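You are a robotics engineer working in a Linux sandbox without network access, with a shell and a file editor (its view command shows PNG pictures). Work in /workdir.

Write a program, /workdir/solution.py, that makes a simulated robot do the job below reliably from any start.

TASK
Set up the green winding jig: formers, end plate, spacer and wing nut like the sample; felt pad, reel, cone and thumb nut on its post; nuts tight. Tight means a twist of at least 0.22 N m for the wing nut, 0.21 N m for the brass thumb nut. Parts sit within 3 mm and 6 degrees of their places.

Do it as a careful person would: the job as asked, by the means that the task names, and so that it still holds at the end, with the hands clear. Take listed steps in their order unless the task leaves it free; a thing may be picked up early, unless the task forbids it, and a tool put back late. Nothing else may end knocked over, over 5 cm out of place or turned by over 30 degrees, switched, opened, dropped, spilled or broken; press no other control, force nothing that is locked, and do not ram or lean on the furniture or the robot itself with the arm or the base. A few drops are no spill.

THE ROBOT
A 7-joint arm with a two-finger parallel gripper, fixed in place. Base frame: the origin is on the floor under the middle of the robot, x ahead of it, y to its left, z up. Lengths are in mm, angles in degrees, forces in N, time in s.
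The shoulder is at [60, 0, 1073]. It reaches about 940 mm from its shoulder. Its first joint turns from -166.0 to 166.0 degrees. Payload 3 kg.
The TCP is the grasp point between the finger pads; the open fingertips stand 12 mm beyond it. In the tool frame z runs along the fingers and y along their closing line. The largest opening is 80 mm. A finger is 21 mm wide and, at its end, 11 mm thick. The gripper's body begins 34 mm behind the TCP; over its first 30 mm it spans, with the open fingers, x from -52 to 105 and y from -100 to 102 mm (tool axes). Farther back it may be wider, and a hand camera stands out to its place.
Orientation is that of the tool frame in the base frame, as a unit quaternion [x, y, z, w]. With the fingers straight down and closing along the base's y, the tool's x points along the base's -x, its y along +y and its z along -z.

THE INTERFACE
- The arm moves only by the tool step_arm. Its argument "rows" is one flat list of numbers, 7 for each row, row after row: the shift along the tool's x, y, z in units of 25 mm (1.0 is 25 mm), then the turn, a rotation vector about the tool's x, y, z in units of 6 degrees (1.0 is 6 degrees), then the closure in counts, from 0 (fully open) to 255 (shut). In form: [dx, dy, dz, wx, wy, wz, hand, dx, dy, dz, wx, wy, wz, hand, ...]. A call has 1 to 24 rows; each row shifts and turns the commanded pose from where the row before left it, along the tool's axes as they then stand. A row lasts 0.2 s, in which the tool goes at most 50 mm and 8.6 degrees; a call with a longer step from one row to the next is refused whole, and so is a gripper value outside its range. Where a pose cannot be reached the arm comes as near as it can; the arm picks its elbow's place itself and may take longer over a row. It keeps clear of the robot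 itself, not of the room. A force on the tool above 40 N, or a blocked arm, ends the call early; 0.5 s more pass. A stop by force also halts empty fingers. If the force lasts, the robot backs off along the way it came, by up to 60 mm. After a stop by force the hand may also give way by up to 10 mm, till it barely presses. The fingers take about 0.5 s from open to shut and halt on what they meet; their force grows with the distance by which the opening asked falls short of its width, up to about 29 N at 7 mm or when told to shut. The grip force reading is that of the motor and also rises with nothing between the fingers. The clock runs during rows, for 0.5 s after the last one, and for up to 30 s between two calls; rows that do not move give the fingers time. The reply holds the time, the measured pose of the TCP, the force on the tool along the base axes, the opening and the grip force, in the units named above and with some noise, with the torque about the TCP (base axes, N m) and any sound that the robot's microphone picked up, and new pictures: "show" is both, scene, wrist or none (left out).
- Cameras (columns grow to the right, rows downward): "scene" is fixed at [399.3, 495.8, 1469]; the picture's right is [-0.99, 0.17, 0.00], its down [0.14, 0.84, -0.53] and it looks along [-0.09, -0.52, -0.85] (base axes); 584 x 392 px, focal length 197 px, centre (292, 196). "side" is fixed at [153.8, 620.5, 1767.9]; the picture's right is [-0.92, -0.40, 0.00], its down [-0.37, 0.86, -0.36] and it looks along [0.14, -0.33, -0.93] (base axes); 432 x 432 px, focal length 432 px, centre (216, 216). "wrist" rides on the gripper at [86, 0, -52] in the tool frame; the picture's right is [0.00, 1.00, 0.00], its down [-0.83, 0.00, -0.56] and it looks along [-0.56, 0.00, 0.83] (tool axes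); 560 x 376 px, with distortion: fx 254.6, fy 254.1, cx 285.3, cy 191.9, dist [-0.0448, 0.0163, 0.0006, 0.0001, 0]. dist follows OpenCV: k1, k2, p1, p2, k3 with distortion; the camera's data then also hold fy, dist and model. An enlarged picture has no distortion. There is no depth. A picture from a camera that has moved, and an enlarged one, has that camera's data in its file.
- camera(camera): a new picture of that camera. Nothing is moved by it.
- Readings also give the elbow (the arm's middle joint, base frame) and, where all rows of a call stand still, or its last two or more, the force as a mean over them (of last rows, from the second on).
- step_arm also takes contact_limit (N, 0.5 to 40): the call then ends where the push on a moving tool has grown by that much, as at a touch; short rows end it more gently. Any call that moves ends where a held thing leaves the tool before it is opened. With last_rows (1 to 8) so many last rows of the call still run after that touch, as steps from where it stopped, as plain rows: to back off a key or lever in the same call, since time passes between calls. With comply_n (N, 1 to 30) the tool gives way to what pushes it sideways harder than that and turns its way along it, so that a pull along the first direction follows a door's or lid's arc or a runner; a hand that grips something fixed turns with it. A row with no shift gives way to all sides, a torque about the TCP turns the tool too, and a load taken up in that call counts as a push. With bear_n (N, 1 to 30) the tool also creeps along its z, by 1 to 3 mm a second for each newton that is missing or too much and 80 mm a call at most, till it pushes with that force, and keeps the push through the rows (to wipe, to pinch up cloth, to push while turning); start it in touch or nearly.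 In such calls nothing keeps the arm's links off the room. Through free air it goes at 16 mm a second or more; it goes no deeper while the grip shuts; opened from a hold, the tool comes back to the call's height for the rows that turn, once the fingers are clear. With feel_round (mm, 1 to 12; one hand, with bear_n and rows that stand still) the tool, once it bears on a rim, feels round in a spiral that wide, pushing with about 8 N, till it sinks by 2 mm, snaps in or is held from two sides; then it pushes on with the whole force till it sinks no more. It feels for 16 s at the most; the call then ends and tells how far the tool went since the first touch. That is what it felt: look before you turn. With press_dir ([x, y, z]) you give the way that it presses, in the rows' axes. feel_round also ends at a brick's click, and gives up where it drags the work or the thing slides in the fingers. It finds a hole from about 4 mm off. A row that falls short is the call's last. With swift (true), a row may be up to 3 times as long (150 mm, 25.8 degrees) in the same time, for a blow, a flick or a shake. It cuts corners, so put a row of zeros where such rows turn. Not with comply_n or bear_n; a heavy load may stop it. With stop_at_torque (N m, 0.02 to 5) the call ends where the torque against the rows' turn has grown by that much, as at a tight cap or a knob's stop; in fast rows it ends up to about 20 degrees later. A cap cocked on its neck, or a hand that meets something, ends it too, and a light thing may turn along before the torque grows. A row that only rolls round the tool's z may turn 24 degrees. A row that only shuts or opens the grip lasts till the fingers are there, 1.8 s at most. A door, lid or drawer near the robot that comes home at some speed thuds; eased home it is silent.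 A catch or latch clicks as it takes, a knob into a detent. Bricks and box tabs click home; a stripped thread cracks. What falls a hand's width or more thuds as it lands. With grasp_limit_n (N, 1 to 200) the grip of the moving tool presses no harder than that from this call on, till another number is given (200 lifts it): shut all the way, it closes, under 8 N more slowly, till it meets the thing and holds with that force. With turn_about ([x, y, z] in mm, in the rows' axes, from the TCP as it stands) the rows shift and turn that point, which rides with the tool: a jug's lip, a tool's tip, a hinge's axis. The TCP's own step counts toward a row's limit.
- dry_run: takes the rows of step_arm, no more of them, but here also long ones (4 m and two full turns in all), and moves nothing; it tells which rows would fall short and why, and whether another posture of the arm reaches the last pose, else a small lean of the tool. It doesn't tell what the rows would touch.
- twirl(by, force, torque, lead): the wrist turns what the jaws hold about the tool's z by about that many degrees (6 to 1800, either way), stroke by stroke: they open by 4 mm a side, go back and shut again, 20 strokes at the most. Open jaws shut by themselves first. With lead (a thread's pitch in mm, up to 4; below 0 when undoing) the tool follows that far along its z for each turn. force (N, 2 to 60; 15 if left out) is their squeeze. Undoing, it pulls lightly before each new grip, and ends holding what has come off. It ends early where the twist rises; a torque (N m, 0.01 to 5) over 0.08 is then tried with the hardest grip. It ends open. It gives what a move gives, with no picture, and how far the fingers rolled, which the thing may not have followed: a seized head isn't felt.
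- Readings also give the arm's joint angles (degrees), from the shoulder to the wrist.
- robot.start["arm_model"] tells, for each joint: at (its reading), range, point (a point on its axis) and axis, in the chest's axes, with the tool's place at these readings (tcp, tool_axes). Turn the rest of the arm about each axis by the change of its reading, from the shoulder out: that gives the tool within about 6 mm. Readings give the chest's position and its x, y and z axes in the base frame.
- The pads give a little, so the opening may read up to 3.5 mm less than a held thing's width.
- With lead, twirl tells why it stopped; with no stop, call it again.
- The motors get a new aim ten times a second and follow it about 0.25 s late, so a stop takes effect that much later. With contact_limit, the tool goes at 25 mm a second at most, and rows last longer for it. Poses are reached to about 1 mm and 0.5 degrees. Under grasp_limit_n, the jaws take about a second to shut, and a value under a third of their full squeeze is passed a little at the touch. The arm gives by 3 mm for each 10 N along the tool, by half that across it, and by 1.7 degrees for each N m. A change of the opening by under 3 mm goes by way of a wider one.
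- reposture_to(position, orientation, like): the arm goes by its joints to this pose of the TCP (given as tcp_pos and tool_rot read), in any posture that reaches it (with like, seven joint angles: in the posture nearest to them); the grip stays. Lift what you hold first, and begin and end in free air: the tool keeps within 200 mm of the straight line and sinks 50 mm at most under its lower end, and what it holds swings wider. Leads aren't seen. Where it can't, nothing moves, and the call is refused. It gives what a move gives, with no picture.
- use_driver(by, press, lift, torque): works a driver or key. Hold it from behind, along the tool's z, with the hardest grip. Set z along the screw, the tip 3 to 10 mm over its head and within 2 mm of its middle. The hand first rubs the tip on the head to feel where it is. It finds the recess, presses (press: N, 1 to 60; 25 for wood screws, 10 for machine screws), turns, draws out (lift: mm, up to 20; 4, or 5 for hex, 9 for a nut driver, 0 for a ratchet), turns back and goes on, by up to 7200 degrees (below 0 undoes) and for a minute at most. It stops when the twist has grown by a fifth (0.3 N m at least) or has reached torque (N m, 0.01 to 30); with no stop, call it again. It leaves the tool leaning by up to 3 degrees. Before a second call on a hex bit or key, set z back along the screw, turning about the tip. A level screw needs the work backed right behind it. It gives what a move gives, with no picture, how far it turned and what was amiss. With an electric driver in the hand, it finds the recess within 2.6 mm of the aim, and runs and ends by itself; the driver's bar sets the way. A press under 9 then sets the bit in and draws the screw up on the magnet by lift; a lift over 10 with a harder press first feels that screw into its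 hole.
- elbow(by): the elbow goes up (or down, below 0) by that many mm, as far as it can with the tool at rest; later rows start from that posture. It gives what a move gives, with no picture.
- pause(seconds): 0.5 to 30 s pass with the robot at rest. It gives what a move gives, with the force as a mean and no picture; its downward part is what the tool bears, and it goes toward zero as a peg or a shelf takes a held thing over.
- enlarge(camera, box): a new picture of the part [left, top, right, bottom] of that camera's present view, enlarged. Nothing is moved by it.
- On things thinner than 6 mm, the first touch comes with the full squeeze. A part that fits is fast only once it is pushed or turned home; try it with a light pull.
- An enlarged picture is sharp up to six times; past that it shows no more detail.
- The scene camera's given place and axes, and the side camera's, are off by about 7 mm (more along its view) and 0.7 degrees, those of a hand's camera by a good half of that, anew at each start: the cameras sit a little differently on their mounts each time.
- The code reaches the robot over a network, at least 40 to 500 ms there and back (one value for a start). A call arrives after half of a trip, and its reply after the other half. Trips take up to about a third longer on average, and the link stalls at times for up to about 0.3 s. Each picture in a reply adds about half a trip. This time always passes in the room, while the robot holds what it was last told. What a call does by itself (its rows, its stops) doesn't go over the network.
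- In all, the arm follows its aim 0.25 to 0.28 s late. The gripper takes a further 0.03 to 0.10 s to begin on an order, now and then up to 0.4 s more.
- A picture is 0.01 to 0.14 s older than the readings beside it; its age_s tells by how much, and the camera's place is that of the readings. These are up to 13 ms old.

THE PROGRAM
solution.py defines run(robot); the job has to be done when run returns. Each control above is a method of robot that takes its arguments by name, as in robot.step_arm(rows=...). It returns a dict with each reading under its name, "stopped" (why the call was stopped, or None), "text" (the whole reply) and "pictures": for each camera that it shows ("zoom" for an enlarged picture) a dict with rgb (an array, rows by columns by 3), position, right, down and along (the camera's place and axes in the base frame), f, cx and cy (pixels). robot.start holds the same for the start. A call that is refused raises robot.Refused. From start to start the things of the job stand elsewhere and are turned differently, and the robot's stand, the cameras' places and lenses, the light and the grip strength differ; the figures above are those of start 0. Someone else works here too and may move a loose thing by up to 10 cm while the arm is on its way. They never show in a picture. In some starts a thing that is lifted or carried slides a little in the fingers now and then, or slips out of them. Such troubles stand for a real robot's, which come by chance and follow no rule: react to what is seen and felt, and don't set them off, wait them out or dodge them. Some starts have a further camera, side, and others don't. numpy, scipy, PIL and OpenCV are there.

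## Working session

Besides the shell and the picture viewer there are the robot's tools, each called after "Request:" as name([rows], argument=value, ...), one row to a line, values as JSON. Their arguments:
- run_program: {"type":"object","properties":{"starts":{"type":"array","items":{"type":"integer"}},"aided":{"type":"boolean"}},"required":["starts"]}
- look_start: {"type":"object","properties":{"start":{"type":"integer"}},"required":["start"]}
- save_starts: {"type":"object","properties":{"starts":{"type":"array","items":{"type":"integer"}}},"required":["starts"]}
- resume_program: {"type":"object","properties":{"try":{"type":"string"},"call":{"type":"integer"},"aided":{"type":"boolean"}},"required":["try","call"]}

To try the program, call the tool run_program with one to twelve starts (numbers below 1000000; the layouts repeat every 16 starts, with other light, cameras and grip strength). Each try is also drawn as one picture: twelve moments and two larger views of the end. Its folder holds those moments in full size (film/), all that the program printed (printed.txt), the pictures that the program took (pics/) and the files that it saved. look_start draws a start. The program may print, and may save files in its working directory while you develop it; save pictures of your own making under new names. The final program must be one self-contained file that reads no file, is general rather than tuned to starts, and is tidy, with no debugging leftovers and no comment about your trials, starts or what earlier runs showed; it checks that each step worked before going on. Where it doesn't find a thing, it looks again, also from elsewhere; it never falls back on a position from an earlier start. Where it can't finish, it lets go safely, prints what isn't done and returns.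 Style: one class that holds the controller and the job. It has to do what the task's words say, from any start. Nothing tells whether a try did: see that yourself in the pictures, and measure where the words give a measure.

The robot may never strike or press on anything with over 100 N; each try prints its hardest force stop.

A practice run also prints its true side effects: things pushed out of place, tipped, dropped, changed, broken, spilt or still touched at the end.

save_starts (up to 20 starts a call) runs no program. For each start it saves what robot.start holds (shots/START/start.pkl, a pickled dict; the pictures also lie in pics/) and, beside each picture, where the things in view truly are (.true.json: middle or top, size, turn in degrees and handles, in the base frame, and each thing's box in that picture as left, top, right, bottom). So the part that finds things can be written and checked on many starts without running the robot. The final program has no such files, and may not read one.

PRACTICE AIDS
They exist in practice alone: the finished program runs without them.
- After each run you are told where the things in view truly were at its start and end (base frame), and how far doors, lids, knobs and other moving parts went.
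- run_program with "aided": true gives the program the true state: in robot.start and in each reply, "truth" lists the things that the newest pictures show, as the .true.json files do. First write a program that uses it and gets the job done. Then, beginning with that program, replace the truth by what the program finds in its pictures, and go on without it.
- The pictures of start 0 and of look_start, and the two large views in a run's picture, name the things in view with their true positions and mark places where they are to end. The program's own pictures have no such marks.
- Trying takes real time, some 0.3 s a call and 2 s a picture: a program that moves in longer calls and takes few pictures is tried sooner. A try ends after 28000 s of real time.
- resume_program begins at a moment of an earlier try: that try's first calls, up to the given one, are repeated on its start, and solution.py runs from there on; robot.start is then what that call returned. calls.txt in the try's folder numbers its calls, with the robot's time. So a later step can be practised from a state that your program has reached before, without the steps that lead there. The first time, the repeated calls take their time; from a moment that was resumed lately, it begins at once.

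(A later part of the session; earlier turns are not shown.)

Request:
run_program(starts=[82,202,210,226,184,203,204,205,206,207,208,215])

```text
start 82: the program ran to its end; ended at 1292 s after 686 calls; force stops 0; side effects: none; picture: runs/063_start82/film.png
truly, at the start (base frame, mm): largest former middle [701.0, -307.0, 767.0], turned -93.0 degrees; large former middle [825.0, -70.0, 767.0], turned -59.0 degrees; small former middle [691.0, -468.0, 767.0], turned 180.0 degrees; smallest former middle [689.0, -166.0, 767.0], turned 83.0 degrees; end plate middle [807.0, 100.0, 765.0], turned -162.0 degrees; aluminium spacer middle [697.0, -98.0, 768.0], turned 125.0 degrees; red felt pad middle [773.0, -495.0, 764.0], turned -141.0 degrees; copper reel middle [791.0, -415.0, 782.0], turned -82.0 degrees; black cone middle [844.0, 62.0, 773.0], turned 53.0 degrees; wing nut middle [798.0, -222.0, 768.0], turned 49.0 degrees; brass thumb nut middle [768.0, 186.0, 767.0], turned -114.0 degrees
truly, at the end (base frame, mm): largest former middle [690.0, 112.0, 819.0], turned -90.0 degrees; large former middle [690.0, 112.0, 834.0], turned -90.0 degrees; small former middle [690.0, 112.0, 849.0], turned -90.0 degrees; smallest former middle [690.0, 112.0, 864.0], turned 90.0 degrees; end plate middle [690.0, 112.0, 877.0], turned -90.0 degrees; aluminium spacer middle [689.0, 112.0, 890.0], turned 144.0 degrees; red felt pad middle [690.0, -8.0, 784.0], turned -4.0 degrees; copper reel middle [690.0, -8.0, 810.0], turned 66.0 degrees; black cone middle [690.0, -8.0, 834.0], turned 10.0 degrees; wing nut middle [690.0, 112.0, 906.0], turned 78.0 degrees; brass thumb nut middle [690.0, -8.0, 849.0], turned 68.0 degrees; cone holder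 middle [690.0, 220.0, 768.0], turned 0.0 degrees; plastic tub middle [1000.0, -60.0, 803.0], turned 90.0 degrees; sample former set middle [740.0, 315.0, 823.0], turned -90.0 degrees; parts tray middle [952.0, 151.0, 772.0], turned 90.0 degrees
The cone slipped out of the fingers.
The reel slipped out of the fingers.
The jig is set up and both nuts are tight.

start 202: the program ran to its end; ended at 953 s after 532 calls; force stops 0; side effects: none; picture: runs/063_start202/film.png
truly, at the start (base frame, mm): largest former middle [615.0, 286.0, 767.0], turned -44.0 degrees; large former middle [515.0, 374.0, 767.0], turned 119.0 degrees; small former middle [737.0, 136.0, 767.0], turned 4.0 degrees; smallest former middle [595.0, 486.0, 767.0], turned -47.0 degrees; end plate middle [541.0, 561.0, 765.0], turned 142.0 degrees; aluminium spacer middle [474.0, 598.0, 768.0], turned -136.0 degrees; red felt pad middle [689.0, 361.0, 764.0], turned -73.0 degrees; copper reel middle [826.0, 226.0, 782.0], turned 138.0 degrees; black cone middle [327.0, 704.0, 768.0], turned -135.0 degrees; wing nut middle [634.0, 208.0, 768.0], turned 27.0 degrees; brass thumb nut middle [473.0, 630.0, 767.0], turned -24.0 degrees
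truly, at the end (base frame, mm): largest former middle [338.0, 567.0, 819.0], turned -45.0 degrees; large former middle [338.0, 567.0, 834.0], turned 135.0 degrees; small former middle [338.0, 567.0, 849.0], turned 135.0 degrees; smallest former middle [338.0, 567.0, 864.0], turned -45.0 degrees; end plate middle [338.0, 567.0, 877.0], turned 135.0 degrees; aluminium spacer middle [339.0, 567.0, 890.0], turned -133.0 degrees; red felt pad middle [423.0, 482.0, 784.0], turned 147.0 degrees; copper reel middle [424.0, 482.0, 810.0], turned -38.0 degrees; black cone middle [423.0, 482.0, 834.0], turned -58.0 degrees; wing nut middle [338.0, 567.0, 906.0], turned -53.0 degrees; brass thumb nut middle [423.0, 482.0, 849.0], turned 20.0 degrees; cone holder middle [262.0, 643.0, 768.0], turned 45.0 degrees; plastic tub middle [679.0, 665.0, 803.0], turned 135.0 degrees; parts tray middle [495.0, 778.0, 772.0], turned 135.0 degrees; sample former set middle [230.0, 746.0, 823.0], turned -45.0 degrees
The felt pad slipped out of the fingers.
The thumb nut slipped out of the fingers.
The jig is set up and both nuts are tight.

start 210: the program ran to its end; ended at 993 s after 480 calls; force stops 0; side effects: none; picture: runs/063_start210/film.png
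truly, at the start (base frame, mm): largest former middle [701.0, -307.0, 767.0], turned -93.0 degrees; large former middle [825.0, -70.0, 767.0], turned -59.0 degrees; small former middle [691.0, -468.0, 767.0], turned 180.0 degrees; smallest former middle [689.0, -166.0, 767.0], turned 83.0 degrees; end plate middle [807.0, 100.0, 765.0], turned -162.0 degrees; aluminium spacer middle [697.0, -98.0, 768.0], turned 125.0 degrees; red felt pad middle [773.0, -495.0, 764.0], turned -141.0 degrees; copper reel middle [791.0, -415.0, 782.0], turned -82.0 degrees; black cone middle [844.0, 62.0, 773.0], turned 53.0 degrees; wing nut middle [798.0, -222.0, 768.0], turned 49.0 degrees; brass thumb nut middle [768.0, 186.0, 767.0], turned -114.0 degrees
truly, at the end (base frame, mm): largest former middle [690.0, 112.0, 819.0], turned -90.0 degrees; large former middle [690.0, 112.0, 834.0], turned -90.0 degrees; small former middle [690.0, 112.0, 849.0], turned -90.0 degrees; smallest former middle [690.0, 112.0, 864.0], turned 90.0 degrees; end plate middle [690.0, 112.0, 877.0], turned -90.0 degrees; aluminium spacer middle [691.0, 112.0, 890.0], turned 142.0 degrees; red felt pad middle [690.0, -8.0, 784.0], turned -10.0 degrees; copper reel middle [690.0, -9.0, 810.0], turned 57.0 degrees; black cone middle [690.0, -8.0, 834.0], turned 50.0 degrees; wing nut middle [690.0, 112.0, 906.0], turned 100.0 degrees; brass thumb nut middle [690.0, -8.0, 849.0], turned 78.0 degrees; cone holder middle [690.0, 220.0, 768.0], turned 0.0 degrees; plastic tub middle [1000.0, -60.0, 803.0], turned 90.0 degrees; parts tray middle [950.0, 150.0, 772.0], turned 90.0 degrees; sample former set middle [740.0, 315.0, 823.0], turned -90.0 degrees
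The jig is set up and both nuts are tight.

start 226: the program ran to its end; ended at 955 s after 507 calls; force stops 0; side effects: none; picture: runs/063_start226/film.png
truly, at the start (base frame, mm): largest former middle [701.0, -307.0, 767.0], turned -93.0 degrees; large former middle [825.0, -70.0, 767.0], turned -59.0 degrees; small former middle [691.0, -468.0, 767.0], turned 180.0 degrees; smallest former middle [689.0, -166.0, 767.0], turned 83.0 degrees; end plate middle [807.0, 100.0, 765.0], turned -162.0 degrees; aluminium spacer middle [697.0, -98.0, 768.0], turned 125.0 degrees; red felt pad middle [773.0, -495.0, 764.0], turned -141.0 degrees; copper reel middle [791.0, -415.0, 782.0], turned -82.0 degrees; black cone middle [844.0, 62.0, 773.0], turned 53.0 degrees; wing nut middle [798.0, -222.0, 768.0], turned 49.0 degrees; brass thumb nut middle [768.0, 186.0, 767.0], turned -114.0 degrees
truly, at the end (base frame, mm): largest former middle [690.0, 112.0, 819.0], turned -90.0 degrees; large former middle [690.0, 112.0, 834.0], turned -90.0 degrees; small former middle [690.0, 112.0, 849.0], turned -90.0 degrees; smallest former middle [690.0, 112.0, 864.0], turned 90.0 degrees; end plate middle [690.0, 112.0, 877.0], turned -90.0 degrees; aluminium spacer middle [690.0, 113.0, 890.0], turned 141.0 degrees; red felt pad middle [690.0, -8.0, 784.0], turned -110.0 degrees; copper reel middle [690.0, -8.0, 810.0], turned 58.0 degrees; black cone middle [690.0, -8.0, 834.0], turned 66.0 degrees; wing nut middle [690.0, 112.0, 906.0], turned 82.0 degrees; brass thumb nut middle [690.0, -8.0, 849.0], turned 56.0 degrees; cone holder middle [690.0, 220.0, 768.0], turned 0.0 degrees; plastic tub middle [1000.0, -60.0, 803.0], turned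 90.0 degrees; parts tray middle [950.0, 150.0, 772.0], turned 90.0 degrees; sample former set middle [740.0, 315.0, 823.0], turned -90.0 degrees
The jig is set up and both nuts are tight.

start 184: the program ran to its end; ended at 1630 s after 687 calls; force stops 0; side effects: none; picture: runs/063_start184/film.png
truly, at the start (base frame, mm): largest former middle [647.0, 184.0, 767.0], turned -48.0 degrees; large former middle [506.0, 325.0, 767.0], turned -58.0 degrees; small former middle [733.0, 39.0, 767.0], turned 46.0 degrees; smallest former middle [581.0, 256.0, 767.0], turned -45.0 degrees; end plate middle [631.0, 388.0, 765.0], turned 41.0 degrees; aluminium spacer middle [694.0, 118.0, 768.0], turned 163.0 degrees; red felt pad middle [690.0, 299.0, 764.0], turned -39.0 degrees; copper reel middle [784.0, 171.0, 782.0], turned 19.0 degrees; black cone middle [495.0, 532.0, 768.0], turned -54.0 degrees; wing nut middle [538.0, 189.0, 768.0], turned -79.0 degrees; brass thumb nut middle [540.0, 489.0, 767.0], turned 35.0 degrees
truly, at the end (base frame, mm): largest former middle [338.0, 497.0, 820.0], turned -45.0 degrees; large former middle [338.0, 497.0, 834.0], turned -45.0 degrees; small former middle [338.0, 496.0, 849.0], turned 135.0 degrees; smallest former middle [338.0, 496.0, 864.0], turned -45.0 degrees; end plate middle [338.0, 496.0, 877.0], turned 135.0 degrees; aluminium spacer middle [338.0, 497.0, 890.0], turned -150.0 degrees; red felt pad middle [423.0, 412.0, 784.0], turned 79.0 degrees; copper reel middle [422.0, 412.0, 810.0], turned 78.0 degrees; black cone middle [423.0, 412.0, 834.0], turned 13.0 degrees; wing nut middle [291.0, 503.0, 781.0], turned 73.0 degrees; brass thumb nut middle [423.0, 412.0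, 849.0], turned 32.0 degrees; cone holder middle [261.0, 574.0, 768.0], turned 44.0 degrees; plastic tub middle [679.0, 594.0, 803.0], turned 135.0 degrees; parts tray middle [495.0, 707.0, 772.0], turned 135.0 degrees; sample former set middle [230.0, 675.0, 823.0], turned -45.0 degrees
The smallest former slipped out of the fingers.
The thumb nut slipped out of the fingers.
Not done: mounting the wing nut; tightening the wing nut

start 203: the program ran to its end; ended at 857 s after 430 calls; force stops 0; side effects: none; picture: runs/063_start203/film.png
truly, at the start (base frame, mm): largest former middle [403.0, 199.0, 767.0], turned -38.0 degrees; large former middle [259.0, 356.0, 767.0], turned -125.0 degrees; small former middle [491.0, 98.0, 767.0], turned 27.0 degrees; smallest former middle [352.0, 289.0, 767.0], turned -43.0 degrees; end plate middle [337.0, 461.0, 765.0], turned -132.0 degrees; aluminium spacer middle [187.0, 624.0, 768.0], turned -146.0 degrees; red felt pad middle [555.0, 164.0, 764.0], turned 22.0 degrees; copper reel middle [427.0, 369.0, 782.0], turned -113.0 degrees; black cone middle [279.0, 536.0, 768.0], turned -20.0 degrees; wing nut middle [503.0, 248.0, 768.0], turned 93.0 degrees; brass thumb nut middle [133.0, 651.0, 767.0], turned -80.0 degrees; plastic tub middle [431.0, 629.0, 803.0], turned 135.0 degrees; cone holder middle [14.0, 608.0, 768.0], turned 45.0 degrees; oil can middle [633.0, 293.0, 853.0], turned 155.0 degrees
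truly, at the end (base frame, mm): largest former middle [90.0, 532.0, 819.0], turned -45.0 degrees; large former middle [90.0, 532.0, 834.0], turned -45.0 degrees; small former middle [91.0, 532.0, 849.0], turned 135.0 degrees; smallest former middle [90.0, 532.0, 864.0], turned -44.0 degrees; end plate middle [90.0, 532.0, 877.0], turned -45.0 degrees; aluminium spacer middle [91.0, 532.0, 890.0], turned -140.0 degrees; red felt pad middle [175.0, 447.0, 784.0], turned 82.0 degrees; copper reel middle [175.0, 447.0, 810.0], turned -64.0 degrees; black cone middle [175.0, 447.0, 834.0], turned 12.0 degrees; wing nut middle [91.0, 532.0, 906.0], turned 143.0 degrees; brass thumb nut middle [175.0, 447.0, 849.0], turned 71.0 degrees; cone holder middle [14.0, 608.0, 768.0], turned 45.0 degrees; plastic tub middle [431.0, 629.0, 803.0], turned 135.0 degrees; parts tray middle [247.0, 742.0, 772.0], turned 135.0 degrees; sample former set middle [-18.0, 711.0, 823.0], turned -45.0 degrees
The jig is set up and both nuts are tight.

start 204: the program ran to its end; ended at 691 s after 414 calls; force stops 0; side effects: none; picture: runs/063_start204/film.png
truly, at the start (base frame, mm): largest former middle [427.0, 576.0, 767.0], turned -4.0 degrees; large former middle [316.0, 739.0, 767.0], turned -48.0 degrees; small former middle [532.0, 658.0, 767.0], turned -3.0 degrees; smallest former middle [306.0, 577.0, 767.0], turned -6.0 degrees; end plate middle [199.0, 743.0, 765.0], turned 175.0 degrees; aluminium spacer middle [185.0, 662.0, 768.0], turned -155.0 degrees; red felt pad middle [445.0, 691.0, 764.0], turned 118.0 degrees; copper reel middle [602.0, 535.0, 782.0], turned 12.0 degrees; black cone middle [141.0, 515.0, 768.0], turned 124.0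 degrees; wing nut middle [523.0, 532.0, 768.0], turned 132.0 degrees; brass thumb nut middle [80.0, 692.0, 767.0], turned 51.0 degrees
truly, at the end (base frame, mm): largest former middle [-12.0, 590.0, 819.0], turned 0.0 degrees; large former middle [-12.0, 590.0, 834.0], turned 0.0 degrees; small former middle [-12.0, 590.0, 849.0], turned 0.0 degrees; smallest former middle [-12.0, 590.0, 864.0], turned 0.0 degrees; end plate middle [-12.0, 590.0, 877.0], turned 179.0 degrees; aluminium spacer middle [-12.0, 590.0, 889.0], turned -135.0 degrees; red felt pad middle [108.0, 590.0, 784.0], turned -71.0 degrees; copper reel middle [108.0, 589.0, 810.0], turned 61.0 degrees; black cone middle [108.0, 590.0, 834.0], turned 163.0 degrees; wing nut middle [-12.0, 590.0, 906.0], turned 133.0 degrees; brass thumb nut middle [108.0, 590.0, 849.0], turned -154.0 degrees; cone holder middle [-120.0, 590.0, 768.0], turned 90.0 degrees; plastic tub middle [160.0, 900.0, 803.0], turned 180.0 degrees; parts tray middle [-50.0, 850.0, 772.0], turned 180.0 degrees; sample former set middle [-215.0, 640.0, 823.0], turned 0.0 degrees
The jig is set up and both nuts are tight.

start 205: the program ran to its end; ended at 773 s after 426 calls; force stops 0; side effects: none; picture: runs/063_start205/film.png
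truly, at the start (base frame, mm): largest former middle [599.0, 107.0, 767.0], turned -51.0 degrees; large former middle [429.0, 237.0, 767.0], turned 104.0 degrees; small former middle [665.0, 29.0, 767.0], turned -58.0 degrees; smallest former middle [566.0, 217.0, 767.0], turned -50.0 degrees; end plate middle [448.0, 420.0, 765.0], turned 9.0 degrees; aluminium spacer middle [315.0, 256.0, 768.0], turned 38.0 degrees; red felt pad middle [652.0, 199.0, 764.0], turned -45.0 degrees; copper reel middle [556.0, 334.0, 782.0], turned -138.0 degrees; black cone middle [350.0, 527.0, 768.0], turned 57.0 degrees; wing nut middle [522.0, 148.0, 768.0], turned 157.0 degrees; brass thumb nut middle [91.0, 525.0, 767.0], turned 105.0 degrees
truly, at the end (base frame, mm): largest former middle [267.0, 426.0, 819.0], turned -45.0 degrees; large former middle [267.0, 426.0, 834.0], turned 136.0 degrees; small former middle [268.0, 426.0, 849.0], turned -45.0 degrees; smallest former middle [268.0, 426.0, 864.0], turned -45.0 degrees; end plate middle [267.0, 426.0, 877.0], turned -46.0 degrees; aluminium spacer middle [267.0, 426.0, 890.0], turned 52.0 degrees; red felt pad middle [352.0, 340.0, 784.0], turned 86.0 degrees; copper reel middle [352.0, 340.0, 810.0], turned -88.0 degrees; black cone middle [352.0, 340.0, 834.0], turned -30.0 degrees; wing nut middle [267.0, 426.0, 906.0], turned -29.0 degrees; brass thumb nut middle [352.0, 341.0, 849.0], turned -86.0 degrees; cone holder middle [191.0, 502.0, 768.0], turned 45.0 degrees; plastic tub middle [608.0, 523.0, 803.0], turned 135.0 degrees; parts tray middle [424.0, 636.0, 772.0], turned 135.0 degrees; sample former set middle [159.0, 605.0, 823.0], turned -45.0 degrees
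The jig is set up and both nuts are tight.

start 206: the program ran to its end; ended at 886 s after 473 calls; force stops 0; side effects: none; picture: runs/063_start206/film.png
truly, at the start (base frame, mm): largest former middle [239.0, -636.0, 767.0], turned -134.0 degrees; large former middle [418.0, -483.0, 767.0], turned 103.0 degrees; small former middle [154.0, -716.0, 767.0], turned -89.0 degrees; smallest former middle [355.0, -575.0, 767.0], turned -132.0 degrees; end plate middle [626.0, -440.0, 765.0], turned 68.0 degrees; aluminium spacer middle [268.0, -553.0, 768.0], turned -53.0 degrees; red felt pad middle [530.0, -518.0, 764.0], turned 5.0 degrees; copper reel middle [299.0, -762.0, 782.0], turned -134.0 degrees; black cone middle [468.0, -328.0, 768.0], turned -38.0 degrees; wing nut middle [459.0, -596.0, 768.0], turned 88.0 degrees; brass thumb nut middle [650.0, -437.0, 777.0], turned -128.0 degrees
truly, at the end (base frame, mm): largest former middle [567.0, -338.0, 819.0], turned -135.0 degrees; large former middle [567.0, -338.0, 834.0], turned 45.0 degrees; small former middle [567.0, -338.0, 849.0], turned 45.0 degrees; smallest former middle [567.0, -338.0, 864.0], turned -135.0 degrees; end plate middle [567.0, -338.0, 877.0], turned 45.0 degrees; aluminium spacer middle [567.0, -338.0, 890.0], turned -14.0 degrees; red felt pad middle [482.0, -423.0, 784.0], turned -45.0 degrees; copper reel middle [482.0, -423.0, 810.0], turned -51.0 degrees; black cone middle [482.0, -423.0, 834.0], turned 13.0 degrees; wing nut middle [567.0, -338.0, 906.0], turned -153.0 degrees; brass thumb nut middle [482.0, -423.0, 849.0], turned -38.0 degrees; cone holder middle [643.0, -262.0, 768.0], turned -45.0 degrees; plastic tub middle [665.0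, -679.0, 803.0], turned 45.0 degrees; parts tray middle [778.0, -495.0, 772.0], turned 45.0 degrees; sample former set middle [746.0, -230.0, 823.0], turned -135.0 degrees
The jig is set up and both nuts are tight.

start 207: the program ran to its end; ended at 900 s after 548 calls; force stops 0; side effects: none; picture: runs/063_start207/film.png
truly, at the start (base frame, mm): largest former middle [620.0, -292.0, 767.0], turned -96.0 degrees; large former middle [569.0, -76.0, 767.0], turned -17.0 degrees; small former middle [782.0, -142.0, 767.0], turned -133.0 degrees; smallest former middle [632.0, -198.0, 767.0], turned -91.0 degrees; end plate middle [787.0, -25.0, 765.0], turned -61.0 degrees; aluminium spacer middle [726.0, 153.0, 768.0], turned 101.0 degrees; red felt pad middle [588.0, -430.0, 764.0], turned 3.0 degrees; copper reel middle [727.0, -360.0, 782.0], turned -91.0 degrees; black cone middle [588.0, 151.0, 780.0], turned 6.0 degrees; wing nut middle [726.0, -461.0, 768.0], turned -159.0 degrees; brass thumb nut middle [681.0, 230.0, 772.0], turned 126.0 degrees; cone holder middle [640.0, 270.0, 768.0], turned 0.0 degrees; sample former set middle [690.0, 365.0, 823.0], turned -90.0 degrees
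truly, at the end (base frame, mm): largest former middle [640.0, 162.0, 819.0], turned -90.0 degrees; large former middle [640.0, 162.0, 834.0], turned 90.0 degrees; small former middle [640.0, 163.0, 849.0], turned -90.0 degrees; smallest former middle [640.0, 162.0, 864.0], turned -90.0 degrees; end plate middle [640.0, 162.0, 877.0], turned -90.0 degrees; aluminium spacer middle [640.0, 162.0, 890.0], turned -26.0 degrees; red felt pad middle [641.0, 43.0, 784.0], turned 56.0 degrees; copper reel middle [640.0, 42.0, 810.0], turned -30.0 degrees; black cone middle [640.0, 42.0, 834.0], turned 164.0 degrees; wing nut middle [640.0, 162.0, 906.0], turned -104.0 degrees; brass thumb nut middle [640.0, 42.0, 849.0], turned 104.0 degrees; cone holder middle [640.0, 270.0, 768.0], turned 0.0 degrees; plastic tub middle [950.0, -10.0, 803.0], turned 90.0 degrees; parts tray middle [900.0, 200.0, 772.0], turned 90.0 degrees; sample former set middle [690.0, 365.0, 823.0], turned -90.0 degrees
The felt pad slipped out of the fingers.
The jig is set up and both nuts are tight.

start 208: the program ran to its end; ended at 890 s after 474 calls; force stops 0; side effects: none; picture: runs/063_start208/film.png
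truly, at the start (base frame, mm): largest former middle [484.0, 265.0, 767.0], turned -32.0 degrees; large former middle [326.0, 416.0, 767.0], turned 106.0 degrees; small former middle [557.0, 146.0, 767.0], turned -103.0 degrees; smallest former middle [395.0, 324.0, 767.0], turned -39.0 degrees; end plate middle [372.0, 531.0, 765.0], turned -139.0 degrees; aluminium spacer middle [472.0, 511.0, 768.0], turned -56.0 degrees; red felt pad middle [550.0, 366.0, 764.0], turned -57.0 degrees; copper reel middle [602.0, 320.0, 782.0], turned -45.0 degrees; black cone middle [243.0, 615.0, 770.0], turned -157.0 degrees; wing nut middle [447.0, 445.0, 768.0], turned 58.0 degrees; brass thumb nut middle [230.0, 446.0, 773.0], turned 8.0 degrees
truly, at the end (base frame, mm): largest former middle [161.0, 602.0, 819.0], turned -45.0 degrees; large former middle [161.0, 602.0, 834.0], turned 135.0 degrees; small former middle [161.0, 603.0, 849.0], turned -45.0 degrees; smallest former middle [161.0, 603.0, 864.0], turned -45.0 degrees; end plate middle [161.0, 602.0, 877.0], turned -45.0 degrees; aluminium spacer middle [161.0, 602.0, 890.0], turned -29.0 degrees; red felt pad middle [246.0, 518.0, 784.0], turned 84.0 degrees; copper reel middle [246.0, 517.0, 810.0], turned 35.0 degrees; black cone middle [246.0, 517.0, 834.0], turned -168.0 degrees; wing nut middle [161.0, 602.0, 906.0], turned 129.0 degrees; brass thumb nut middle [246.0, 518.0, 849.0], turned -82.0 degrees; cone holder middle [85.0, 679.0, 768.0], turned 45.0 degrees; plastic tub middle [502.0, 700.0, 803.0], turned 135.0 degrees; parts tray middle [318.0, 813.0, 772.0], turned 135.0 degrees; sample former set middle [53.0, 781.0, 823.0], turned -45.0 degrees
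The jig is set up and both nuts are tight.

start 215: the program ran to its end; ended at 759 s after 450 calls; force stops 1, the hardest at 40 N; side effects: none; picture: runs/063_start215/film.png
truly, at the start (base frame, mm): largest former middle [181.0, -638.0, 767.0], turned -128.0 degrees; large former middle [367.0, -425.0, 767.0], turned -96.0 degrees; small former middle [98.0, -708.0, 767.0], turned 70.0 degrees; smallest former middle [237.0, -538.0, 767.0], turned 132.0 degrees; end plate middle [553.0, -447.0, 765.0], turned 57.0 degrees; aluminium spacer middle [288.0, -613.0, 768.0], turned 13.0 degrees; red felt pad middle [392.0, -631.0, 764.0], turned -63.0 degrees; copper reel middle [202.0, -770.0, 782.0], turned -140.0 degrees; black cone middle [447.0, -526.0, 768.0], turned 74.0 degrees; wing nut middle [337.0, -678.0, 768.0], turned -3.0 degrees; brass thumb nut middle [571.0, -363.0, 767.0], turned 144.0 degrees; cone holder middle [608.0, -226.0, 768.0], turned -45.0 degrees; sample former set middle [711.0, -194.0, 823.0], turned -135.0 degrees
truly, at the end (base frame, mm): largest former middle [532.0, -303.0, 819.0], turned -135.0 degrees; large former middle [532.0, -303.0, 834.0], turned -135.0 degrees; small former middle [532.0, -303.0, 849.0], turned 45.0 degrees; smallest former middle [532.0, -303.0, 864.0], turned -135.0 degrees; end plate middle [532.0, -303.0, 877.0], turned 47.0 degrees; aluminium spacer middle [531.0, -303.0, 890.0], turned 52.0 degrees; red felt pad middle [447.0, -388.0, 784.0], turned -14.0 degrees; copper reel middle [446.0, -388.0, 810.0], turned -85.0 degrees; black cone middle [447.0, -388.0, 834.0], turned 84.0 degrees; wing nut middle [532.0, -303.0, 906.0], turned 42.0 degrees; brass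 thumb nut middle [447.0, -387.0, 849.0], turned -48.0 degrees; cone holder middle [608.0, -226.0, 768.0], turned -45.0 degrees; plastic tub middle [629.0, -643.0, 803.0], turned 45.0 degrees; parts tray middle [742.0, -460.0, 772.0], turned 45.0 degrees; sample former set middle [711.0, -194.0, 823.0], turned -135.0 degrees
The jig is set up and both nuts are tight.
```

```bash
cd /workdir && python3 sm.py runs/063_start184 | tail -80; ls runs/063_start184 | head -30
```

```text
start184 survey |clear |largeforme p f |largeforme p |smallforme p |smallforme p DROP put_on_pin-FAIL x find p f |endplate p |space p f |wingnut p X x find PICKFAIL PICKFAIL X X X X X X X X survey X X X X X X X X X X X survey X X X X X X X X X X X find-FAIL |feltpad PICKFAIL x find p f |reel p |cone p f |thumbnut p DROP put_on_pin-FAIL X X x find p run_down ||T thumbnut |thumbnut |thumbnut END real 2035 cpu 537
calls.txt
film
film.png
log.txt
pics
printed.txt
solution.py
state_cone_529.pkl
state_end_plate_144.pkl
state_felt_pad_476.pkl
state_large_former_68.pkl
state_largest_former_50.pkl
state_reel_514.pkl
state_small_former_84.pkl
state_smallest_former_101.pkl
state_spacer_159.pkl
state_thumb_nut_547.pkl
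state_thumb_nut_655.pkl
state_thumb_nut_685.pkl
state_wing_nut_177.pkl
v001.pkl
v002.pkl
v003.pkl
v004.pkl
v005.pkl
v006.pkl
v007.pkl
v008.pkl
v009.pkl
v010.pkl
```

```bash
cd /workdir && cat src/e_handle.py
```

```text
    # ------------------------------------------------------------ handling parts

    def pick_up(self, part):
        """Take the part from where it lies, after a last look at it; tell if it is in the hand."""
        hills = self.hills(self.relief(self.things(part)))
        grasp = self.choose(part, hills, self.grasps(part))
        if not grasp or grasp.cost > CLASH:
            press = self.choose(part, hills, self.presses(part, hills))
            if press and (not grasp or press.cost + 15 * part.pulls < grasp.cost):
                self.draw_clear(part, press, hills)
        if not grasp or part.frame is None:
            return False
        part.tried.append(grasp.tool)
        if not self.approach(self.hover_over(hills, grasp.tool, grasp.opening), grasp.opening):
            return False
        guesses = [part.frame] if part.reversible else [part.frame, overturned(part, part.frame)]
        seen, _ = self.look_again(part, guesses, reach=6)
        if seen.support < .5 or not is_near(seen.frame, part.frame, 15, 45):
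            self.lose(part, place_of(part.frame))
            return False
        target, part.frame = seen.frame @ inv(part.frame) @ grasp.tool, seen.frame
        if self.follow([backed(target, norm(place_of(self.aim) - place_of(grasp.tool)))]) or self.lower(target) > 2.5:
            return False
        self.set_jaws(0)
        self.lose(part, place_of(part.frame))
        if not part.width - 5 < self.opening < grasp.span + 3:
            self.set_jaws(grasp.opening)
            return False
        part.tried.pop()
        self.held = Record(part=part, hold=inv(raised(target, self.tool[2, 3] - target[2, 3])) @ target @ grasp.hold,
                           width=self.opening)
        return True

    def draw_clear(self, part, press, hills):
        """Pull a part that is hemmed in or too far off to open bench, with the shut fingers pressed on its top."""
        part.tried.append(press.tool)
        part.pulls += 1
        if self.approach(self.hover_over(hills, press.tool, 0), 0) and self.lower(raised(press.tool, -3)) < 5:
            self.follow([press.pull @ self.aim], pace=6, bear_n=6, press_dir=(-press.tool[2, :3]).tolist())
        self.rise()
        self.lose(part, place_of(part.frame))

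    def approach(self, hover, opening):
        """Come down from above to the pose, with the jaws this wide; tell if that went through."""
        if not self.swing(hover):
            return False
        self.set_jaws(opening)
        return not self.follow([hover])

    def still_holds(self):
        """Whether the part is still between the fingers; if not, they open, as they may have shut on a pin."""
        if self.held and (self.opening < self.held.part.width - 6 or 'left the tool' in str(self.reply['stopped'])):
            print(f'The {self.held.part.name} slipped out of the fingers.')
            self.lose(self.held.part, place_of(self.tool))
            self.let_go()
            self.rise()
        return self.held is not None

    def carry(self, target, hills):
        """Take the held part to above the target, clear of everything on the way; tell if it got there."""
        start, part, joints = self.aim, self.held.part, self.posture(target, spare=0)
        if joints is None:
            return False
        corners = self.route(place_of(start), place_of(target), part.shape.radius)
        lengths = np.append(0, np.cumsum(norm(np.diff(corners, axis=0)[:, :2], axis=1) + 1))
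        turn = (wrapped(bearing_of(place_of(target) - SHOULDER) - bearing_of(place_of(start) - SHOULDER))
                + self.joints[6] - joints[6])
        turn += wrapped(yaw_of(target) - yaw_of(start) - turn)
        rest = rotation_of(inv(spin(turn * Z) @ start) @ target)
        shares = np.linspace(0, 1, int(max(lengths[-1] / 28, (abs(turn) + norm(rest)) / 7.5)) + 2)
        places = interpolate.interp1d(lengths / lengths[-1], corners, axis=0)(shares)
        path = [pose(place, share * turn * Z) @ spin(rotation_of(start)) @ spin(share * rest)
                for place, share in zip(places, shares)]
        load = np.vstack([finger_skin(round(self.opening)), moved(self.held.hold, part.shape.points)])
        needed = np.maximum(self.bench + 75, [
            tool[2, 3] + self.shortfall(hills, np.vstack([moved(tool, load), body_of(tool)])).max() for tool in path])
        heights = np.minimum(np.maximum.accumulate(needed), np.maximum.accumulate(needed[::-1])[::-1])
        heights = ndimage.maximum_filter(heights, 3)
        path = [raised(tool, height - tool[2, 3]) for tool, height in zip(path, heights)]
        stopped = any(self.posture(tool, spare=0) is None for tool in path) or self.follow(path, pace=40)
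        if stopped and self.still_holds():
            stopped = not self.swing(target) or self.follow(path[-1:])
        return self.still_holds() and not stopped

    def measure_hold(self):
        """Measure the held part's pose in the hand, with no more slip than the picture proves; tell if it shows."""
        part, upright = self.held.part, spin(180 * X)
        frame = upright @ self.held.hold
        view = self.picture(moved(self.tool @ self.held.hold, part.shape.middle), part.shape.radius + 10)
        view.frame = upright @ inv(self.tool) @ view.frame
        pivot, best = pose(moved(frame, part.grip * Z)), None
        for pitches, rises, freedom, lead in (([0], [0], SLIDING, 0), ([0], range(-9, 5), SLIPPING, .04),
                                              (range(-48, 49, 6), range(-9, 5), SWINGING, .08)):
            guesses = [pivot @ spin(pitch * Y) @ inv(pivot) @ frame for pitch in pitches]
            guesses = sweep(part.shape, [view], guesses, 9, rises, cell=.6, keep=3)
            found = best_fit(part.shape, guesses + [frame], [view], freedom)
            best = found if not best or found.support > best.support + lead else best
        if best.support > .45:
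            self.held.hold = upright @ best.frame
        return best.support > .45

    def let_go(self):
        self.set_jaws(self.held.width + 14)
        self.held = None

    def landing(self, load, hills):
        """The tool's pose that stands the held part, as upright as the hand can, on a free spot; or None."""
        part, hold = self.held.part, self.held.hold
        lean = np.clip(lean_of(inv(hold)), *LEAN_LIMITS)
        for spot in self.free_spots(part):
            options = []
            for turn in range(-180, 180, 20):
                tool = pointing_down((0, 0, 0), yaw_of(self.tool) + turn, lean)
                middle, lowest = moved(tool @ hold, part.shape.middle), moved(tool, load)[:, 2].min()
                tool = pose(spot - (*middle[:2], lowest - .5)) @ tool
                options.append(Record(tool=tool, opening=self.opening + 14, cost=abs(turn) / 180))
            best = self.choose(part, hills, options)
            if best and best.cost < 8:
                return best.tool
        return None

    def set_down(self):
        """Put the held part down on a free spot, or else under the hand; then see how it lies."""
        part, hold = self.held.part, self.held.hold
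        hills = self.hills(self.relief(self.things()))
        load = np.vstack([moved(hold, part.shape.corners), finger_skin(round(self.opening))])
        tool = self.landing(load, hills)
        if tool is None or not self.carry(tool, hills) or self.follow([self.hover_over(hills, tool, self.opening)]):
            tool = self.aim
        if self.still_holds():
            self.lower(raised(tool, self.bench - moved(tool, load)[:, 2].min() + .5))
            self.let_go()
            self.lose(part, np.append(moved(self.tool @ hold, part.shape.middle)[:2], self.bench))
            self.examine(part, part.last_place)

    def yaw_for_pin(self, part):
        """The held part's yaw on the jig that leaves the hand most room as it goes down the pin; or None."""
        if part.stroke:
            return self.wrist_room(part)[0] - yaw_of(self.jig) - yaw_of(inv(self.held.hold))
        heights = self.relief(self.things())
        axis = np.round(cells(self.grid, place_of(self.seat_of(part)))).astype(int).tolist()
        hills = self.hills(cv2.circle(heights, axis, int(45 / self.grid.cell), 0, cv2.FILLED))
        options = []
        for yaw in (90, 270) if part.period else range(0, 360, 10):
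            tool = self.deepest(part, yaw)
            joints = self.posture(tool)
            if joints is not None:
                detour = abs(joints[6] - self.joints[6]) / 300
                options.append((self.crowding(hills, tool, self.opening + 14) + detour, yaw))
        return min(options)[1] if options else None

    def deepest(self, part, yaw):
        """The tool's pose with the held part on its seat or in the thread's start, or the palm just over the pin."""
        tool = self.seat_of(part, yaw) @ inv(self.held.hold)
        if part.stroke:
            return raised(tool, part.pin.tip - NUT_ENTRY - part.seat)
        return raised(tool, max(0, self.bench + part.pin.tip - PALM + 2 - tool[2, 3]))

    def put_on_pin(self):
        """Carry the held part to its pin and slide it down, or start it on the thread; tell if it is on."""
        part = self.held.part
        yaw = self.yaw_for_pin(part)
        if yaw is None:
            return False
        above = raised(self.seat_of(part, yaw), part.pin.tip + 5 - part.seat)
        if not self.carry(above @ inv(self.held.hold), self.hills(self.relief(self.things()))):
            return False
        for _ in range(3):
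            if not (self.still_holds() and self.measure_hold() and self.is_mountable(part, self.held.hold)):
                break
            start = above @ inv(self.held.hold)
            if not self.follow([start], pace=10) and self.slide_on(part, self.deepest(part, yaw)):
                return True
            back = raised(self.aim, start[2, 3] + 15 - self.aim[2, 3])
            if self.still_holds() and 'force' in str(self.follow([back], pace=15, contact_limit=20)):
                return self.still_holds()
        return False

    def slide_on(self, part, target):
        """Go down the pin to the target, feeling for the way where the part catches; tell if it got there."""
        push, width, tolerance = (6, 2, 1.5) if part.stroke else (8, 3, 3.5)
        left, before = self.lower(target), np.inf
        while self.still_holds() and tolerance < left < before - 1:
            self.send([self.row()] * 4, bear_n=push, feel_round=width)
            left, before = self.tool[2, 3] - target[2, 3], left
        if not self.held or left > tolerance:
            return False
        if part.stroke:
            axis = pose(place_of(self.held.hold))
            turns = np.linspace(0, self.wrist_room(part)[1], 24)
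            self.follow([self.aim @ axis @ spin(turn * Z) @ inv(axis) for turn in turns], bear_n=3)
        elif before < np.inf:
            self.follow([raised(target, left + 1)])
        return True

    def install(self, part):
        """Get the part to its seat, each time going on from how it is seen to lie; tell if it sits there."""
        for _ in range(20):
            if part.frame is None and not self.find(part):
                break
            height = self.height_on_pin(part)
            if height is not None and height < part.leeway:
                part.frame, part.mounted = part.frame if part.stroke else self.seat_of(part), True
                break
            if height is not None and part.stroke and height < part.pin.tip - part.seat:
                self.run_down(part, height)
            elif self.pick_up(part):
                if self.is_mountable(part, self.held.hold) and self.put_on_pin():
                    self.let_go()
                    self.look_at_pin(part)
                elif self.still_holds():
                    self.set_down()
        return part.mounted

    # ------------------------------------------------------------ the nuts

    def wrist_room(self, nut):
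        """The tool's first yaw and the length for strokes that keep off the spindle and the wrist's stops."""
        low, high = self.chain.range[6]
        outward = bearing_of(place_of(self.seat_of(nut)) - SHOULDER) + 180 - (low + high) / 2
        middle = wrapped(outward - yaw_of(self.jig) - 180) if nut.pin is POST else -25
        limit = (high - low) / 2.25
        first, last = np.clip([middle - nut.stroke / 2, middle + nut.stroke / 2], -limit, limit)
        return outward - first, last - first

    def roll(self, degrees, lead=0, pace=23, **options):
        """Turn the hand about its axis, above 0 to tighten, as it goes down by lead; tell if a twist ended it."""
        count = int(abs(degrees) / pace) + 1
        return 'torque' in str(self.send([self.row(lead / count * Z, degrees / count * Z)] * count, **options))

    def grip_nut(self, nut):
        """Take hold of the nut on its pin, square to any wings; tell if it is between the fingers."""
        yaw, _ = self.wrist_room(nut)
        yaw -= (yaw - yaw_of(nut.frame)) % nut.period if nut.period else 0
        height = max(self.height_on_pin(nut), 0) + nut.tip_height + FINGERTIP
        grip = pointing_down(place_of(self.seat_of(nut)) + height * Z, yaw)
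        if not self.approach(raised(grip, 30), 2 * nut.shape.radius + 10) or self.lower(grip) > 2.5:
            return False
        self.set_jaws(0)
        return abs(self.opening - nut.width) < 5

    def grip_again(self, nut):
        """Open the jaws, turn back toward the start of a stroke as far as any wings allow, and shut them."""
        turned = self.turned(nut)
        self.set_jaws(2 * nut.shape.radius + 10)
        self.roll(-nut.period * ((turned + 20) // nut.period) if nut.period else -turned)
        self.set_jaws(0)

    def turned(self, nut):
        """How far the hand has come in its stroke."""
        return (self.wrist_room(nut)[0] - yaw_of(self.aim) + 45) % 360 - 45

    def turn_on(self, nut, way):
        """Screw the gripped nut on by this many mm, stroke by stroke; tell if it met its seat before that."""
        _, stroke = self.wrist_room(nut)
        lowest = self.seat_of(nut)[2, 3] + nut.tip_height + FINGERTIP
        left = 360 * way / THREAD_PITCH
        while left > 0:
            if self.turned(nut) > stroke - 10:
                self.grip_again(nut)
            degrees = min(stroke - self.turned(nut), left)
            lead = np.clip(self.aim[2, 3] - lowest, 0, THREAD_PITCH * degrees / 360)
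            if self.roll(degrees, lead, stop_at_torque=.15):
                return True
            left -= degrees
        return False

    def leave_nut(self, nut):
        self.set_jaws(2 * nut.shape.radius + 10)
        self.look_at_pin(nut)

    def run_down(self, nut, height):
        """Screw the nut from this height down to just above its seat."""
        if self.grip_nut(nut):
            self.turn_on(nut, height - 1.3)
        self.leave_nut(nut)

    def twist_tight(self, nut):
        """Turn the seated nut slowly to well past tight; where the pads slip before that, feel if it is tight."""
        for twist in [nut.firm] * 4 + [1.2 * nut.tight] * 2:
            self.grip_again(nut)
            if self.roll(52, pace=2.2, stop_at_torque=twist):
                return True
        return False

    def tighten(self, nut):
        """Screw the nut home and twist it; tell if it was felt to be tight and is seen on its seat."""
        for _ in range(3):
            if not self.install(nut):
                break
            tight = self.grip_nut(nut) and self.turn_on(nut, 5) and self.twist_tight(nut)
            self.leave_nut(nut)
            nut.mounted = False
            if tight and self.install(nut):
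                return True
        return False

    # ------------------------------------------------------------ the job

    def is_in_the_way(self, part):
        """Whether the part leans or lies on something, or will be hemmed in by the time that it is needed."""
        if tilt_of(part.frame) > 1 or part.frame[2, 3] > self.bench + 3:
            return True
        now, later = (self.choose(part, self.hills(self.relief(self.with_mounted(parts, part))), self.grasps(part))
                      for parts in ([], self.parts[:self.parts.index(part)]))
        return now and (not later or later.cost > max(now.cost, 6) + 3)

    def clear_the_way(self):
        """Move the parts that are in the way to free spots, the highest first."""
        known = [part for part in self.parts[1:] if part.frame is not None]
        for part in sorted(known, key=lambda part: -moved(part.frame, part.shape.middle)[2]):
            for _ in range(4):
                if (part.frame is None and not self.find(part)) or not self.is_in_the_way(part):
                    break
                if self.pick_up(part):
                    self.set_down()

    def work(self):
        """Do the job as far as it goes, and strike what is done off the list."""
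        views = self.find_jig()
        if views:
            self.map_bench(views)
            self.clear_the_way()
            for stack in self.stacks:
                for part in takewhile(self.install, stack):
                    self.to_do.remove(f'mounting the {part.name}')
            for *_, nut in self.stacks:
                if nut.mounted and self.tighten(nut):
                    self.to_do.remove(f'tightening the {nut.name}')

    def run(self):
        try:
            self.work()
        except Exception as trouble:
            print(f'The work was broken off: {trouble!r}')
            if self.held:
                self.set_down()
        self.set_jaws(80)
        self.rise()
        print('Not done: ' + '; '.join(self.to_do) if self.to_do else 'The jig is set up and both nuts are tight.')


def run(robot):
    JigSetup(robot).run()
```

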